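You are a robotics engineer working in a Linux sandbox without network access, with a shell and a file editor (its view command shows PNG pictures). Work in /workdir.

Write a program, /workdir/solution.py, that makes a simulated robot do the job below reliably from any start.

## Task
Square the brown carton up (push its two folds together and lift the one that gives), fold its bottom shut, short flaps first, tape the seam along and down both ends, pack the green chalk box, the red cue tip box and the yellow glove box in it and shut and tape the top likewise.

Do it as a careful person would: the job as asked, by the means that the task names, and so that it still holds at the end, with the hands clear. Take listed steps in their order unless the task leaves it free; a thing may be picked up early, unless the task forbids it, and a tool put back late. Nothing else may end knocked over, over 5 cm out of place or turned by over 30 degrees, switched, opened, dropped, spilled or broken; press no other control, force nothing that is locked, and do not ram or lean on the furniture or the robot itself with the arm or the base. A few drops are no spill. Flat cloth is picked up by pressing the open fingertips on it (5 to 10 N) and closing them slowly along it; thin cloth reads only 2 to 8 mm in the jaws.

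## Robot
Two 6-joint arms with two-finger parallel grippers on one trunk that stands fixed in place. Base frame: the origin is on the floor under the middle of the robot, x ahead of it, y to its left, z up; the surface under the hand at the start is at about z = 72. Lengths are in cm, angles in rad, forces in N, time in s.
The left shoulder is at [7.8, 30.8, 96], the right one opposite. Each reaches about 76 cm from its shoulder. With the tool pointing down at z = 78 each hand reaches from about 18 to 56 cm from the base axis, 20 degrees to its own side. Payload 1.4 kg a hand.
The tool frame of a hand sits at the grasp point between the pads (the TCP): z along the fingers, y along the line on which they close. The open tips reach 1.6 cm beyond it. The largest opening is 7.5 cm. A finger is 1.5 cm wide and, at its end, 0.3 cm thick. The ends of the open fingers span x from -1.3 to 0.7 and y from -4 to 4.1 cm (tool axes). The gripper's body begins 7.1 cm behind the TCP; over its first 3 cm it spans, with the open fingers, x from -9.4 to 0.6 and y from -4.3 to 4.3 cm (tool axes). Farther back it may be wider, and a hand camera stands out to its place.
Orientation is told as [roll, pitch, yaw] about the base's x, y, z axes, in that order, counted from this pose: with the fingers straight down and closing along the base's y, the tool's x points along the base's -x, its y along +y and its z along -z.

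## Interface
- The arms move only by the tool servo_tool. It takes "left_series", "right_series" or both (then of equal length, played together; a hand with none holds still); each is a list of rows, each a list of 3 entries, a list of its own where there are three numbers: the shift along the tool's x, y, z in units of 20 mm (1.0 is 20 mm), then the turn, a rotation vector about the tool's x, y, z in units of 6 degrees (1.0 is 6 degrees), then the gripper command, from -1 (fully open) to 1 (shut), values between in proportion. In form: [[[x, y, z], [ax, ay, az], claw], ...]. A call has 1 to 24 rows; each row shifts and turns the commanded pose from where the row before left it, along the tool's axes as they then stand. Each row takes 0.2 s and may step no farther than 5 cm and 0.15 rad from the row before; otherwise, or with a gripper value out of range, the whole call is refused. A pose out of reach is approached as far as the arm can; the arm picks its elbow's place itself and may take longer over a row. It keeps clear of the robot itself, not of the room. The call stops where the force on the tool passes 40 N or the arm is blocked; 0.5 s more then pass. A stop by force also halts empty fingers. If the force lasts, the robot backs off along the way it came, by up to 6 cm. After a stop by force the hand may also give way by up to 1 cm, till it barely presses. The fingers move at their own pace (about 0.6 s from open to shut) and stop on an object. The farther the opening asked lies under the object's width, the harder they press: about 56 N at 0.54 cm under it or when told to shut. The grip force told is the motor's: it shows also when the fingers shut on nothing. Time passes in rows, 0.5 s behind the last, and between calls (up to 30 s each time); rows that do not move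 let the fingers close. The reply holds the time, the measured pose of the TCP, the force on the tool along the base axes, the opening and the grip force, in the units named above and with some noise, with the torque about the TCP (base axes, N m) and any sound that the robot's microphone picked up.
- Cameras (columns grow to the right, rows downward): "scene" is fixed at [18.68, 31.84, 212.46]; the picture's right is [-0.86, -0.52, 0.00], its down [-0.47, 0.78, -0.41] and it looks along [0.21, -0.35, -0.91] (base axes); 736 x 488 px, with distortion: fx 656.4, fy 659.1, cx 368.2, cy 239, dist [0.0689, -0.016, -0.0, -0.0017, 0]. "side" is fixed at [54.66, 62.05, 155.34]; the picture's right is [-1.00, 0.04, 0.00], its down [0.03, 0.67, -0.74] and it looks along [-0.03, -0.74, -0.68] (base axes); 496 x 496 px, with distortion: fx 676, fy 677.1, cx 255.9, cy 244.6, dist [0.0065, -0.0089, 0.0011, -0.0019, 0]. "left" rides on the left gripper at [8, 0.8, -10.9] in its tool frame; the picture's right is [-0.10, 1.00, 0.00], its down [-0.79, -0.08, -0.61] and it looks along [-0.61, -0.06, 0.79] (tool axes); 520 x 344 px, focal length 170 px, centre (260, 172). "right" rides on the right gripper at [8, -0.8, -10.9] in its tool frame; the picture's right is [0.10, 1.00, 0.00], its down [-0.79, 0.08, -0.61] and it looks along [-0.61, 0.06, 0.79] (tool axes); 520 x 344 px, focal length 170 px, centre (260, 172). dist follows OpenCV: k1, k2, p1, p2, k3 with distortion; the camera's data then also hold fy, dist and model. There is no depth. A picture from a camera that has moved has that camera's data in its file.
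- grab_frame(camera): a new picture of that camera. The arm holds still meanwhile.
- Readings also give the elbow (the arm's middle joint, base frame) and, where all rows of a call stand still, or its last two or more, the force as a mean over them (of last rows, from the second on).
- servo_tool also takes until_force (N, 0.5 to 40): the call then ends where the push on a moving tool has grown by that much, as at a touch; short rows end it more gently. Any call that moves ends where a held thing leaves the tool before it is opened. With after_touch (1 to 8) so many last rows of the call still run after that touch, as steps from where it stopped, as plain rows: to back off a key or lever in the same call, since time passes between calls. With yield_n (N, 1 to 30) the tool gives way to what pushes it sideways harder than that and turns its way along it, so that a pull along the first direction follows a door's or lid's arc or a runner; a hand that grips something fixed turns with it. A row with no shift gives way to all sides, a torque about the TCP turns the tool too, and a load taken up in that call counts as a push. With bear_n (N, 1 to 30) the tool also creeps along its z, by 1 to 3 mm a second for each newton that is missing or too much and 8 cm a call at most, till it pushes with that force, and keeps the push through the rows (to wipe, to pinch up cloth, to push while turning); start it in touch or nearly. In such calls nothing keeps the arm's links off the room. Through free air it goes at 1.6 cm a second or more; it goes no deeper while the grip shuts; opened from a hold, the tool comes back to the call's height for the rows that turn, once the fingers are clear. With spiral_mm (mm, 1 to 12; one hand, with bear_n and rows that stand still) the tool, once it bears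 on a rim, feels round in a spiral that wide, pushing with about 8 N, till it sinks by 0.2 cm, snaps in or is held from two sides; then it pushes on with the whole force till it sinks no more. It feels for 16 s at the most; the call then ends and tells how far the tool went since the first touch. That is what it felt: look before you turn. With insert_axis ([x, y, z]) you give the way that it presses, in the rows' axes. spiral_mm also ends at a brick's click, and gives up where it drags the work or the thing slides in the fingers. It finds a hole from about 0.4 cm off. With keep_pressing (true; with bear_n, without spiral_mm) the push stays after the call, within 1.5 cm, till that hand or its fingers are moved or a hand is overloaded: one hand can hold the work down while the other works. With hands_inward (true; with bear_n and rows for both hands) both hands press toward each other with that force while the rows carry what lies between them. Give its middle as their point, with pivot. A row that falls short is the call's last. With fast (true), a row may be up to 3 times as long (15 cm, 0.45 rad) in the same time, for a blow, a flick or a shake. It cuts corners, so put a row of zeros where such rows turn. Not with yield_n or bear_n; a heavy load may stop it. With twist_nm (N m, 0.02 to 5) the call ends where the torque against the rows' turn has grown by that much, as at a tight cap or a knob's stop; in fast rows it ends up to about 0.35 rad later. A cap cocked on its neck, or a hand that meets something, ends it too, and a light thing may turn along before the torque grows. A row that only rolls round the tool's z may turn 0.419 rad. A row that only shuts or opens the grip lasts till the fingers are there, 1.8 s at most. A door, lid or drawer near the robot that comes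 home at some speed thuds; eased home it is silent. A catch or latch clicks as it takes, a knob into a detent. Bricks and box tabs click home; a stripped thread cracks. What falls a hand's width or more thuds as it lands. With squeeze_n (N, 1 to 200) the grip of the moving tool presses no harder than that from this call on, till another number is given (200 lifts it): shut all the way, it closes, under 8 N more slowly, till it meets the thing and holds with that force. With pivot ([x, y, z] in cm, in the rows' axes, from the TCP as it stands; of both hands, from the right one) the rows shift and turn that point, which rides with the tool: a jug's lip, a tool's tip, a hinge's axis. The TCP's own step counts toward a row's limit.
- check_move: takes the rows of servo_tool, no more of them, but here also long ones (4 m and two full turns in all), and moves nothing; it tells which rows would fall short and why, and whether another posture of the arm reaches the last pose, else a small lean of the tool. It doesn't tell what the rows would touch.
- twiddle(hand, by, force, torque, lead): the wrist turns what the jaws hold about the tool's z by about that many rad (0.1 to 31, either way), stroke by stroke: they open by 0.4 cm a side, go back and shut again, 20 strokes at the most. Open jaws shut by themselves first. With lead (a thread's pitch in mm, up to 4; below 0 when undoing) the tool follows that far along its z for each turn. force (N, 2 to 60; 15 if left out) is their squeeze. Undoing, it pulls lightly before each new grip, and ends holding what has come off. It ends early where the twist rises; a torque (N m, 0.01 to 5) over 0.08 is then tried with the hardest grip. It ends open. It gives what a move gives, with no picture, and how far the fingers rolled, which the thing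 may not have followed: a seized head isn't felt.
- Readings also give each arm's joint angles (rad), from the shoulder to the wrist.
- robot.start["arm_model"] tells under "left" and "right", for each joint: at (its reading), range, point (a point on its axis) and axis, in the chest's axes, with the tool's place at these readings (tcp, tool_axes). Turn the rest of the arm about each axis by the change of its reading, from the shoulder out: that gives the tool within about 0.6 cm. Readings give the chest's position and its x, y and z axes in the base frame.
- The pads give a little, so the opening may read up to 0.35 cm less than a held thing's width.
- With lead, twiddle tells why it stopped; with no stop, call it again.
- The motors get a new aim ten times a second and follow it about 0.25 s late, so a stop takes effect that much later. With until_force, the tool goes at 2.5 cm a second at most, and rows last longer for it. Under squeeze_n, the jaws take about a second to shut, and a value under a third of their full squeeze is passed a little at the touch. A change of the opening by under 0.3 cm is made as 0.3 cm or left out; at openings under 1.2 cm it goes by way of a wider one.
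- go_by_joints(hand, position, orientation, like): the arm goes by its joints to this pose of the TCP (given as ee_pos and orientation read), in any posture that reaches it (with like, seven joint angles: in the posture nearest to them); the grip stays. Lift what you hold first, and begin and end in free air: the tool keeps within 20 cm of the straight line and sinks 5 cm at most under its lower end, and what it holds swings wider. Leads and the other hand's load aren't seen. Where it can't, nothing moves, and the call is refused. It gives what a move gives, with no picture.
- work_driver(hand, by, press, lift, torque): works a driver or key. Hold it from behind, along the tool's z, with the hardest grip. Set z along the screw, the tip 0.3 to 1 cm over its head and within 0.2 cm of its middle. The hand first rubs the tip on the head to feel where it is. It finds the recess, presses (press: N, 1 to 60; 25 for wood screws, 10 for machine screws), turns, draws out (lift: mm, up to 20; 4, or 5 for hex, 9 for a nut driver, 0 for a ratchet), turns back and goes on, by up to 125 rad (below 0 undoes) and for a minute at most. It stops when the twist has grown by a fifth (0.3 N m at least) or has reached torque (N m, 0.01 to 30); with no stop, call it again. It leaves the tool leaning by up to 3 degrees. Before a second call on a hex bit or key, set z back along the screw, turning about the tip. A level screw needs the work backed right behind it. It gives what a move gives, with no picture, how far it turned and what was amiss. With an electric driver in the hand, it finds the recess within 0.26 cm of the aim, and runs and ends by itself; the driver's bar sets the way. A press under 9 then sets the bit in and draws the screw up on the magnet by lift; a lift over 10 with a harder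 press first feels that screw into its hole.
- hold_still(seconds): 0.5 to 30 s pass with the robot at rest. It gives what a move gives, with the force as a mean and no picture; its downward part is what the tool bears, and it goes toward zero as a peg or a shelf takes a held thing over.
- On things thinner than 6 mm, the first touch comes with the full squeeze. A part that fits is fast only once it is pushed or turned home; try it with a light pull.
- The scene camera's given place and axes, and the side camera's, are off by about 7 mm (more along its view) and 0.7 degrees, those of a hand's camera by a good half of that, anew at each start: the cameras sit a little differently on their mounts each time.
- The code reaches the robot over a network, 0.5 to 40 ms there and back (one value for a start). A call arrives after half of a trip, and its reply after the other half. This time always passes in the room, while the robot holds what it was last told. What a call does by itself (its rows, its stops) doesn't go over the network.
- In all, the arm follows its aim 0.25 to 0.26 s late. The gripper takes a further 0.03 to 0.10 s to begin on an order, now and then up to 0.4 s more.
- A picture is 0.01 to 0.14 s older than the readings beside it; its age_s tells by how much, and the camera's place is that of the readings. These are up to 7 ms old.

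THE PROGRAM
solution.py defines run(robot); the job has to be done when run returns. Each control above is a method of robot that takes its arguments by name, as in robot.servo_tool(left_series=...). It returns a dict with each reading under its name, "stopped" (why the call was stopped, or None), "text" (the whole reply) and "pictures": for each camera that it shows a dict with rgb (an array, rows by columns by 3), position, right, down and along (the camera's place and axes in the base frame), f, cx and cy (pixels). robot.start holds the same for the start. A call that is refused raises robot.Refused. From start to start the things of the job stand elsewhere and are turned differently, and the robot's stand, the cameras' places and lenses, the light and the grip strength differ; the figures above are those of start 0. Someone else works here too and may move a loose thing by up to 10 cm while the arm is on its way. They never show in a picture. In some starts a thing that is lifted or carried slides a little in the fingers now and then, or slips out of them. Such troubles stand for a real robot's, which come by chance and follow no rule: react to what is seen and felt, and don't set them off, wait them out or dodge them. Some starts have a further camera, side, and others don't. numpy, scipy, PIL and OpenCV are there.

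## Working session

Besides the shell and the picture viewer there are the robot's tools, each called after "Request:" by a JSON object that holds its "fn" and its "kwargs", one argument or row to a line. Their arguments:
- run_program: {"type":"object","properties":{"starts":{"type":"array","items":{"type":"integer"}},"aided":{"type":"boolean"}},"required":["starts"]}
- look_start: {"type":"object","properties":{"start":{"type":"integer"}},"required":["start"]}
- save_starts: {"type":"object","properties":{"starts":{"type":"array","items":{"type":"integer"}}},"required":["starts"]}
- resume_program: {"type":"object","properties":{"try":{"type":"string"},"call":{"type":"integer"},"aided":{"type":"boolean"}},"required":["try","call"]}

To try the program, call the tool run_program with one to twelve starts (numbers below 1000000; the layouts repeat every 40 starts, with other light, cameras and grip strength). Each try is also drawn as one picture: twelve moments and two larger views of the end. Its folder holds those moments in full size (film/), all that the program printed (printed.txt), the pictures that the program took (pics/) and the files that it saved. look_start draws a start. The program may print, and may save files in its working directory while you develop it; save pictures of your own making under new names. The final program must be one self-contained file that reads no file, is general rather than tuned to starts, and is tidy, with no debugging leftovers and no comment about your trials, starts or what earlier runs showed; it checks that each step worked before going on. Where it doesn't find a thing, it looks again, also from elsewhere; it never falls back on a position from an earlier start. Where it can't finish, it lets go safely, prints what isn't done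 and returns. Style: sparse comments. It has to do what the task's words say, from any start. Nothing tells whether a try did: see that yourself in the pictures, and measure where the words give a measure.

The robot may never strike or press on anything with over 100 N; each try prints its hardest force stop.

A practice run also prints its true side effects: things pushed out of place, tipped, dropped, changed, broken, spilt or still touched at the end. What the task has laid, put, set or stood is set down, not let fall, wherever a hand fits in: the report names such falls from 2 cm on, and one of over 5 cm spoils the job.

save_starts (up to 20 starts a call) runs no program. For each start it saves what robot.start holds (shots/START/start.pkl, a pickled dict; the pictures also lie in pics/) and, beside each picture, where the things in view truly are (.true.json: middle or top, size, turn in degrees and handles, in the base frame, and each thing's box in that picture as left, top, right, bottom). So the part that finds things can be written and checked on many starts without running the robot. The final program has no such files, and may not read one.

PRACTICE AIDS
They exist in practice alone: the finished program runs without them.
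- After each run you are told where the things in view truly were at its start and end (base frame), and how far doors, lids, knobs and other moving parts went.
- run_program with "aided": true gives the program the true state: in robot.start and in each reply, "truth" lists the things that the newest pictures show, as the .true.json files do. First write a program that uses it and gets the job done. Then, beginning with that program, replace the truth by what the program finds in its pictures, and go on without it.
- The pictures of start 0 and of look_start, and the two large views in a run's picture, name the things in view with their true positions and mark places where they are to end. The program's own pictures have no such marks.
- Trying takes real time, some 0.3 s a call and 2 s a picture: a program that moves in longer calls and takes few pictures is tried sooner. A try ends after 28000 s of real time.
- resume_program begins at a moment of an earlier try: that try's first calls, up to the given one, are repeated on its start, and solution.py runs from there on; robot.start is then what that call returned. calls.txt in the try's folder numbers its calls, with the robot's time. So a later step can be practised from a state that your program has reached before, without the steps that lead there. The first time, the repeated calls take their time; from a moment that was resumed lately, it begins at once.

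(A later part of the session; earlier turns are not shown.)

```bash
cd /workdir; wc -l src/*; cat src/h_job.py
```

```text
   344 src/a_geo.py
   271 src/b_arm.py
   131 src/c_see.py
   181 src/d_fit.py
   192 src/e_things.py
   681 src/f_steps.py
   188 src/g_bench.py
   501 src/h_job.py
  2489 total


# ---------------------------------------------------------------- the job

def cheapest(poses, cost, check, tries=25, enough=.9):
    """The cheapest pose for which check gives room enough; each that fails makes those like it dearer."""
    scaled, dear, best = poses * np.resize([1, 1, .2], poses.shape[1]), cost.copy(), (-np.inf, None)
    for _ in range(tries):
        i = dear.argmin()
        if dear[i] > 1e5:
            break
        spare = check(poses[i])
        best = max(best, (5 * min(spare, enough) - cost[i] / 10, poses[i]), key=lambda entry: entry[0])
        if spare >= enough:
            break
        dear += min(2 + 3 * (enough - spare), 10) * np.exp(-((scaled - scaled[i]) ** 2).sum(1) / 18)
        dear[i] = np.inf
    if best[1] is None:
        raise Trouble('there is no room on the table')
    return best[1]


def least(plans, enough=0):
    """The least room in a row of plans; those after one that has too little are not made."""
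    spare = 3
    for plan in plans:
        spare = min(spare, plan().room)
        if spare < enough:
            break
    return spare


def reach(poses):
    return np.min([norm(poses[..., :2] - BASE[h][:2], axis=-1) for h in HANDS], 0)


def unless(allowed):
    return np.where(allowed, 0, 1e6)


class Job:
    def __init__(self, robot):
        self.arms = Arms(robot)
        self.bench = Bench(self.arms)
        self.work = self.home = None

    # ------------------------------------------------------------ doing a step

    def get_ready(self, plan, thing):
        arms, bench, hands = self.arms, self.bench, list(plan.ready)
        hulls = {h: hull(chain(h, joints(h, way.p, way.R)[0]), way.opening or 0, arms.load[h].balls) for h, way in plan.ready.items()}
        hands.sort(key=lambda h: -apart(hulls[h], arms.hull(OTHER[h])))
        first, sweep = hands[0], np.vstack([plan.sweep, hulls[hands[0]]])
        if apart(sweep, arms.hull(OTHER[first])) < 4.5:
            bench.watch(OTHER[first], thing, sweep)
        bench.go(first, plan.ready[first])
        if hands[1:] and bench.go(hands[1], plan.ready[hands[1]]):
            arms.travel(first, plan.ready[first], bench.blocks())

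    def perform(self, thing, planner):
        """Plan a step, go to its start, make sure that the thing still lies there, and act."""
        off = np.inf
        for _ in range(4):
            plan = planner()
            if plan.room < -1.2:
                raise Trouble('the arms have no room for it')
            self.get_ready(plan, thing)
            if off > 2:
                off = self.bench.glance(thing)
                if off is None:
                    before = thing.but([])
                    self.bench.look(thing)
                    off = max(before.gap(thing.x), 1)
                if off > .6:
                    continue
            return plan.act(self.arms)
        raise Trouble(f'the {thing.name} does not stay in place')

    def step(self, thing, planner, doubt=1.5):
        """Do a step on a thing and look at what has come of it."""
        expected = self.perform(thing, planner)
        if expected is not None:
            thing.x = expected.x
        self.bench.look(thing, doubt)

    def recover(self, thing):
        """Let go, put back what is still held, and look for what has slipped out."""
        arms, bench, things = self.arms, self.bench, [thing]
        arms.wait(1)
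        for h, load in arms.load.items():
            if load.thing and arms.width(h) < .8:
                load.thing.x, arms.load[h] = load.thing.carried(load.origin, *arms.pose(h)), EMPTY
                things += [load.thing] * (load.thing is not thing)
        arms.let_go()
        for h in filter(arms.carrying, HANDS):
            bench.set_down(h)
        for thing in things:
            bench.look(thing, 3)

    def until(self, done, act, thing, tries=3):
        """Act till it is done, recovering from trouble."""
        why = 'it does not get there'
        for _ in range(tries):
            if done():
                return
            try:
                act()
            except Trouble as trouble:
                why = str(trouble)
                print('Trouble:', why)
                self.recover(thing())
        if not done():
            raise Trouble(why)

    def tip(self, planner):
        """Tip the carton by a quarter turn, and see how far it has gone over."""
        bench, carton = self.bench, self.bench.carton
        further = [carton.tipped().tipped()] if isinstance(carton, Standing) else []
        try:
            tipped = self.perform(carton, lambda: planner(carton, bench.blocks(carton)))
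        except Trouble:
            self.arms.let_go()
            bench.identify(carton, carton.tipped(), *further)
            raise
        bench.identify(tipped, carton, *further)

    def standing_up(self, carton, blocks):
        return standing_up(carton, self.work, blocks, self.bench.safe)

    # ------------------------------------------------------------ choosing places

    def grid(self, back, along, turns):
        """Poses given by their distances from the table's edges."""
        back, along, turns = combinations(back, along, turns)
        return np.c_[(self.bench.corner + np.c_[back, along] @ self.bench.inward)[:, :2], turns]

    def loose_boxes(self):
        return [box for box in self.bench.boxes if not box.floor]

    def crowding(self, points):
        """The cost of the boxes that would have to give way to the points."""
        deep = np.array([np.maximum(1.2 - distance(points, box.blocks()).min(-1), 0) for box in self.loose_boxes()])
        return (12 * (deep > .4) + 3 * deep).sum(0)

    def blocking(self, zone):
        return [box for box in self.loose_boxes() if distance(zone, box.blocks()).min() < .8]

    def slides(self, box, blocks):
        """Places to which a box can slide without meeting anything."""
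        poses = self.grid(np.arange(4, 48, 2), np.arange(4, 70, 2), [box.x[2]])
        poses = poses[(box.gap(poses) > 1.5) & (box.gap(poses) < 36) & (self.bench.inside(box.outline(poses)).min((1, 2)) > 1)]
        return poses[box.meeting(box.toward(poses, 10), blocks[1:], .4) < .15]

    def lifts(self, box, blocks):
        """Free places to which a box could be lifted."""
        poses = self.grid(np.arange(4, 38, 2.5), np.arange(4, 100, 2.5), box.x[2] + vec(1, 45, 90, -45))
        poses = poses[(reach(poses) < 54) & (reach(box.x) < 60) & (self.bench.inside(box.outline(poses)).min((1, 2)) > .5)]
        return poses[distance(box.outline(poses), blocks[1:]).min(1) > 1]

    def parking(self, box, zone, blocks):
        """A place for a box that is clear of the zone and within reach, or None."""
        def clear(points):
            return distance((points - (poses * [1, 1, 0] + TABLE * Z)[:, None]) @ spin(2, poses[:, 2] * DEG), box.parts()).min(1)

        def check(x):
            return (sliding if x[2] == box.x[2] else lifting)(box, x, blocks).room

        poses = np.vstack([self.slides(box, blocks), self.lifts(box, blocks)])
        poses = poses[(clear(zone) > 1.6) & (reach(poses) < 70)]
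        if len(poses):
            cost = (norm(poses[:, :2] - box.x[:2], axis=1) / 3 + 6 * (poses[:, 2] != box.x[2]) + np.maximum(reach(poses) - 48, 0) / 3
                    + np.maximum(30 - poses[:, 0], 0) + np.maximum(24 - norm(poses[:, :2] - self.home.x[:2] - [8, 0], axis=1), 0)
                    + np.maximum(3 - clear(zone), 0) + 4 * np.maximum(3 - clear(Standing(np.zeros(8)).outline(self.work)), 0))
            goal = cheapest(poses, cost, check, 10)
            return goal if check(goal) > 0 else None

    def clearing(self, zone):
        """The moves that take the boxes out of the zone, or None."""
        for order in itertools.permutations(self.blocking(zone)):
            moves = []
            for i, box in enumerate(order):
                goal = self.parking(box, zone, self.bench.blocks(*order[:i + 1]) + [
                    grown(b, .6) for other, x in moves for b in other.but(x).blocks()])
                if goal is None:
                    break
                moves.append((box, goal))
            else:
                return moves

    def squaring_zone(self, x):
        """Points that the flat carton passes on its way to x, and where the left fingers need room there."""
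        carton = self.bench.carton
        fingers = vec([-13.5, 0, 1], [-15, -2, 1], [-15, 2, 1], [-17, -1, 1], [-13.5, -4, 1], [-13.5, 4, 1], [1, -15, 1])
        return np.concatenate([carton.outline(carton.x[:3] + u * (x - carton.x[:3])) for u in (.33, .66, 1)]
                              + [place(x * [1, 1, 0] + TABLE * Z, spin(2, x[..., 2] * DEG), fingers)], -2)

    def room_to_square(self, carton, blocks):
        return least([lambda: overfolding(shoved(carton).but(30, 3), blocks), lambda: squaring(carton, blocks),
                      lambda: self.standing_up(shoved(carton).but(88, 3), blocks)], -1)

    def squaring_place(self):
        bench, carton, boxes = self.bench, self.bench.carton, self.loose_boxes()
        dx, dy, turned = combinations(np.arange(-14, 17, 2), np.arange(-16, 19, 2), np.arange(-18, 73, 6))
        poses = carton.x[:3] + np.c_[dx, dy, turned]
        at, e = poses * [1, 1, 0] + TABLE * Z, heading(poses[:, 2])
        feet = np.stack([at - 14 * e, at + 29 * e, at - 12 * np.cross(Z, e)], 1)
        clear_of_plate = np.min([(at + along * e - aside * np.cross(Z, e))[:, 0] for along, aside in ((25.5, 12.6), (0, 28))], 0) > 15.5
        poses = poses[clear_of_plate & (feet[:, 1, 0] > 18.5) & (bench.inside(feet).min((1, 2)) > 1) & (abs(poses[:, 2] + 120) < 26)]
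        zone, others = self.squaring_zone(poses), bench.blocks(carton, *boxes)[1:]
        behind = poses * [1, 1, 0] + (TABLE + 1) * Z + 32 * heading(poses[:, 2])
        gap, now = carton.gap(poses), intrusion(self.squaring_zone(carton.x[:3]), others)
        cost = (gap / 3 + 3 * (gap > 0) + self.crowding(zone) + np.maximum(abs(poses[:, 2] + 122) - 9, 0) / 3
                + np.maximum(bench.inside(poses * [1, 1, 0])[:, 0] - 20, 0) + np.maximum(5 - distance(behind, others), 0)
                + np.maximum(3 - distance(carton.outline(poses), others).min(1), 0) + unless(intrusion(zone, others) < 1.2 * now + .1))

        def check(x):
            zone = self.squaring_zone(x)
            blocks = bench.blocks(carton, *self.blocking(zone))
            spare = self.room_to_square(carton.but(x), blocks)
            if spare > 0 and carton.gap(x):
                spare = min(spare, dragging(carton, x, blocks).room)
            return min(spare, -1) if spare > 0 and self.clearing(zone) is None else spare

        return cheapest(poses, cost, check, 40)

    def way_to(self, x):
        """Points that the standing carton passes on its way to x."""
        now = self.bench.carton.x
        carton = Standing([*now[:2], x[2] + wrap(now[2] - x[2], 180), 0, 0, 0, 0, 0])
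        return np.vstack([carton.outline(pose) for pose in carton.toward(x, 4)])

    def room_to_close(self, carton, gone, enough=0):
        """The least room in folding and taping the carton where it stands, once these other things are gone."""
        bench, gun, plain = self.bench, self.bench.gun, carton.but([0, 0, 0, 0, 0], 3)
        shorts, longs = plain.but([92, 92], 4), plain.but([92, 92, 50, 50], 4)
        blocks, bare = bench.blocks(bench.carton, *gone), bench.blocks(bench.carton, gun, *gone)
        return least([lambda: taping(longs, bare), lambda: folding_shorts(plain, blocks),
                      lambda: folding_long(shorts, 2, blocks), lambda: folding_long(shorts.but(50, 6), 3, blocks),
                      lambda: taking(gun.but(self.gun_place(longs, bare)), bare + longs.blocks())]
                     + [lambda: rolling(plain, blocks), lambda: rolling(plain.tipped(), blocks)] * (not carton.upright), enough)

    def working_place(self):
        """Where the carton can be shut and taped either way up; the arms do it best on a line across the table."""
        bench, carton = self.bench, Standing(np.zeros(8))
        poses = self.grid(np.arange(10, 29, 1.5), np.arange(14, 46, 1.5), np.arange(130, 156, 2.5))
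        far, left, feet = poses[:, :2] @ heading(-45)[:2], poses[:, :2] @ heading(45)[:2], carton.outline(poses)
        cost = (abs(left - np.interp(far, [24, 30, 36, 42], [31, 29, 24.5, 18.5])) / 1.5 + abs(far - 34.5) / 2
                + abs(poses[:, 2] - np.interp(far, [24, 33, 38, 42], [147, 140, 140, 145])) / 3 + self.crowding(feet)
                + 2 * np.maximum(4 - distance(feet, bench.gun.blocks()).min(1), 0) + unless(bench.safe(feet) > 1))

        def check(x):
            spare = min(self.room_to_close(Standing([*x, 0, 0, 0, 0, 0], upright), bench.boxes, -2)
                        for upright in {bench.carton.upright, True})
            return -1 if spare > 0 and self.work is not None and self.clearing(self.way_to(x)) is None else spare

        return cheapest(poses, cost, check, 20, 1)

    def gun_place(self, carton, blocks):
        """The nearest place from which the gun can be picked up and where it is out of the carton's way."""
        bench, gun = self.bench, self.bench.gun
        dx, dy, turned = combinations(np.arange(-4, 25, 2), np.arange(-16, 21, 2), np.arange(-90, 11, 10))
        poses = gun.x + np.c_[dx, dy, turned]
        grasp = poses[:, 0] + (spin(2, poses[:, 2] * DEG) @ HOLD[0])[:, 0]
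        poses = poses[(grasp > 20) & (grasp < 36) & (abs(poses[:, 2] + 85) < 45)]
        gap = distance(gun.outline(poses), carton.blocks()[:4]).min(1)
        cost = (gun.gap(poses) / 2 + 2 * np.maximum(6 - gap, 0)
                + unless((gap > 1) & (gun.meeting(gun.toward(poses, 3), blocks[1:], 1.5) < .3) & (bench.safe(gun.outline(poses)) > 0)))
        return cheapest(poses, cost, lambda x: taking(gun.but(x), blocks + carton.blocks()).room, 80, 1.3)

    # ------------------------------------------------------------ the steps

    def slide(self, box, goal):
        before, goal = box.but([]), box.x + (goal - box.x) * min(1, 18 / norm(goal[:2] - box.x[:2]))
        self.step(box, lambda: sliding(box, goal, self.bench.blocks(box)), 2)
        if norm(box.at - before.at) < norm(goal[:2] - before.x[:2]) / 3:
            box.pressure = 10

    def clear(self, zone):
        """Take the boxes out of the zone, as far as there are places for them."""
        moves = []

        def done():
            moves[:] = self.clearing(zone) or []
            return not moves

        def act():
            box, goal = moves[0]
            if goal[2] == box.x[2]:
                return self.slide(box, goal)
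            self.bench.set_down(*self.perform(box, lambda: lifting(box, goal, self.bench.blocks(box))))
            self.bench.look(box)

        self.until(done, act, lambda: moves[0][0], 6)

    def square(self):
        bench, carton, tried = self.bench, self.bench.carton, []

        def planner():
            if carton.x[3] > 14:
                return overfolding(carton, bench.blocks(carton))
            return squaring(carton, bench.blocks(carton), (0, .1, -.1)[len(tried) % 3], 35 if len(tried) > 1 else 32)

        def act():
            if carton.x[3] > 14:
                cramped = planner().room < -.5
            else:
                cramped = self.room_to_square(carton, bench.blocks(carton)) < (.8 if len(tried) > 2 else .3)
            if cramped:
                goal = self.squaring_place()
                self.clear(self.squaring_zone(goal))
                if carton.gap(goal) > 2:
                    return self.step(carton, lambda: dragging(carton, goal, bench.blocks(carton)))
            try:
                self.step(carton, planner)
            finally:
                tried.append(carton.x[3])

        self.until(lambda: carton.x[3] > 76, act, lambda: carton, 20)

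    def drag(self, goal):
        bench = self.bench
        self.step(bench.carton, lambda: shifting(bench.carton, goal, bench.blocks(bench.carton), bench.safe))

    def shift(self, spare=.6):
        """Drag the standing carton toward the working place till it stands well."""
        bench = self.bench

        def act():
            self.clear(self.way_to(self.work))
            self.drag(self.work)

        with suppress(Trouble):
            self.until(lambda: self.workable(bench.carton, spare), act, lambda: bench.carton, 3)

    def workable(self, carton, spare):
        bench = self.bench
        if abs(carton.x[3]) > 10 or bench.safe(carton.outline()) < -1:
            return False
        return carton.gap(self.work) < 2 or self.room_to_close(carton, [], spare) > spare

    def stand_up(self):
        bench = self.bench
        if self.clearing(self.way_to(self.work)) is None:
            self.work = self.working_place()
        self.clear(self.way_to(self.work))

        def act():
            self.square()
            self.tip(self.standing_up)

        self.until(lambda: isinstance(bench.carton, Standing), act, lambda: bench.carton)
        self.shift()

    def move_gun(self, goal, good, tries=7):
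        gun = self.bench.gun

        def act():
            pose = goal()
            self.step(gun, lambda: better(way(gun, pose, self.bench.blocks(gun)) for way in (nudging, hauling)), 2)

        self.until(good, act, lambda: gun, tries)

    def fold(self):
        bench, carton, tried = self.bench, self.bench.carton, []
        if carton.upright:
            self.work = self.working_place()

        def act():
            k = 2 if carton.x[6] < 36 else 3
            if carton.x[6:].min() < 25:
                self.shift(.3)
            if carton.x[4:6].min() > 85:
                return self.step(carton, lambda: folding_long(carton, k, bench.blocks(carton)))
            tried.append(True)
            if len(tried) % 2 == 0 and carton.x[6:].max() < 8:
                self.step(carton, lambda: spreading(carton, bench.blocks(carton)))
            self.step(carton, lambda: folding_shorts(carton, bench.blocks(carton)))

        self.until(lambda: carton.x[4:6].min() > 85 and carton.x[6:].min() > 36, act, lambda: carton, 9)

    def tape(self):
        bench, gun, carton = self.bench, self.bench.gun, self.bench.carton

        def goal():
            return self.gun_place(carton, bench.blocks(gun, carton))

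        def act():
            bench.look(gun)
            self.move_gun(goal, lambda: taking(gun, bench.blocks(gun)).room > .4 or gun.gap(goal()) < 1.5)
            self.perform(gun, lambda: taking(gun, bench.blocks(gun)))
            self.perform(carton, lambda: taping(carton, bench.blocks(carton)))
            bench.set_down('right')

        for _ in range(2):
            self.until(lambda: carton.taped, act, lambda: carton, 4)
            bench.look(carton)
            seam, ends = np.split(bench.tape_seen(carton), [4])
            if seam.min() > 0 and ends.min() > -.5:
                return
            carton.x[6:] = 50
        carton.x[6:] = 90
        if (seam > 0).sum() < 3:
            raise Trouble('no tape is to be seen on the seam')

    def turn_over(self):
        bench = self.bench
        self.until(lambda: bench.carton.upright, lambda: self.tip(rolling), lambda: bench.carton, 6)

    def packing_places(self, box):
        """Where the carton and a box have to be for one hand to take the box and lower it in, or else to get nearer to that."""
        bench, carton, most = self.bench, self.bench.carton, 52 if SLOTS[box.paint][0] else 46
        blocks = bench.blocks(carton, box)
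        stands = np.vstack([carton.x[:3], self.grid((12, 15), np.arange(16, 70, 3), [carton.x[2]])])
        stands = stands[carton.meeting(carton.toward(stands, 6), bench.blocks(carton)[1:] + [UNDER_PLATE]) < .15]
        spots = self.slides(box, blocks)
        spots = np.vstack([box.x, spots[box.gap(spots) < 18]])
        i, j = combinations(range(len(stands)), range(len(spots)))
        paths = np.linspace(box.at + Z, spots * [1, 1, 0] + (TABLE + 1) * Z, 8, axis=1)
        clear = np.array([distance(paths, carton.but(x).blocks()[:4]) for x in stands])
        far, barred = [], []
        for h in HANDS:
            stand, spot, out = ((x - BASE[h]) * [1, 1, 0] for x in (stands[i], spots[j], box.x))
            far.append(np.maximum(norm(stand, axis=1) - most + 2, 0) + np.maximum(norm(spot, axis=1) - most, 0) * np.where(j, 1.5, 1))
            barred.append(5 * max(norm(out) - 74, 0) + (norm(out) > 64) * np.maximum(19 - abs(np.cross(stand, unit(out))[:, 2]), 0) * 2)
        cost = (6 * (i > 0) + carton.gap(stands)[i] / 4 + 4 * (j > 0) + box.gap(spots)[j] / 6 + np.min(far, 0) + np.min(barred, 0)
                + (j > 0) * (unless(clear.min(2).ravel() > 4.5) + np.maximum(9 - clear[..., -1].ravel(), 0)))

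        def check(x):
            there = carton.but(x[:3])
            spare = packing(there, box.but(x[3:]), blocks).room
            return min(max(spare, -.5), 2 * sliding(box, x[3:], blocks + there.blocks()).room - 1) if box.gap(x[3:]) else spare

        found = cheapest(np.c_[stands[i], spots[j]], cost, check, 40, .6)
        return found[:3], found[3:]

    def lower_in(self, box, h, ways):
        arms = self.arms
        self.bench.go(h, ways[0])
        arms.move(step=1.2, **{h: ways[1:-1]})
        arms.move(step=.7, **{h: ways[-1]})
        if arms.width(h) < 2.3 or (arms.pose(h)[0] - ways[-1].p)[2] > 2:
            raise Trouble(f'the {box.name} has not gone in')
        box.floor, arms.load[h] = SLOTS[box.paint][1], EMPTY
        arms.grip(h, arms.width(h) + .9)
        arms.move(step=1.5, **{h: ways[-2::-1]})

    def pack(self, box):
        bench = self.bench

        def planner():
            return packing(bench.carton, box, bench.blocks(bench.carton, box))

        def act():
            if planner().room < .3:
                stand, spot = self.packing_places(box)
                if bench.carton.gap(stand) > 1.5:
                    return self.drag(stand)
                if box.gap(spot) > 1:
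                    return self.slide(box, spot)
            self.lower_in(box, *self.perform(box, planner))

        bench.look(box)
        self.until(lambda: box.floor, act, lambda: bench.carton if box.floor else box, 12)

    def put_gun_back(self):
        """Under the plate it can hardly be turned, so it is lined up in front of that first; the roll's rim has to stay clear."""
        gun, home = self.bench.gun, self.home
        goal = min(vec(max(home.x[0], 15.4), *home.x[1:]), vec(home.x[0], min(home.x[1], -42.5), home.x[2]), key=home.gap)
        before = vec(max(goal[0], 20), *goal[1:])
        self.bench.look(gun)
        with suppress(Trouble):
            self.move_gun(lambda: goal if gun.gap(before) < 3.5 or gun.x[0] < 18 else before, lambda: gun.near(home.x, 3.3, 15), 5)
        self.move_gun(lambda: goal, lambda: gun.near(home.x, 4.2, 22), 6)

    def begin(self):
        self.bench.survey()
        self.home, self.work = self.bench.gun.but([]), self.working_place()

    def rest(self):
        for h in HANDS:
            self.bench.go(h, TOUR[h][-1])

    def steps(self):
        return [('finding the things', self.begin), ('squaring the carton up', self.square), ('standing it up', self.stand_up),
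                ('folding its bottom shut', self.fold), ('taping its bottom', self.tape), ('turning it over', self.turn_over),
                *((f'packing the {box.name}', lambda box=box: self.pack(box)) for box in self.bench.boxes),
                ('folding its top shut', self.fold), ('taping its top', self.tape),
                ('putting the tape gun back', self.put_gun_back), ('drawing the hands back', self.rest)]


def run(robot):
    job = Job(robot)
    steps = job.steps()
    for i, (name, step) in enumerate(steps):
        try:
            step()
        except Trouble as trouble:
            print(f'Stopped while {name}: {trouble}. Not done:', '; '.join(name for name, _ in steps[i:]))
            job.arms.let_go()
            return
    print('The carton is packed and taped.')
```

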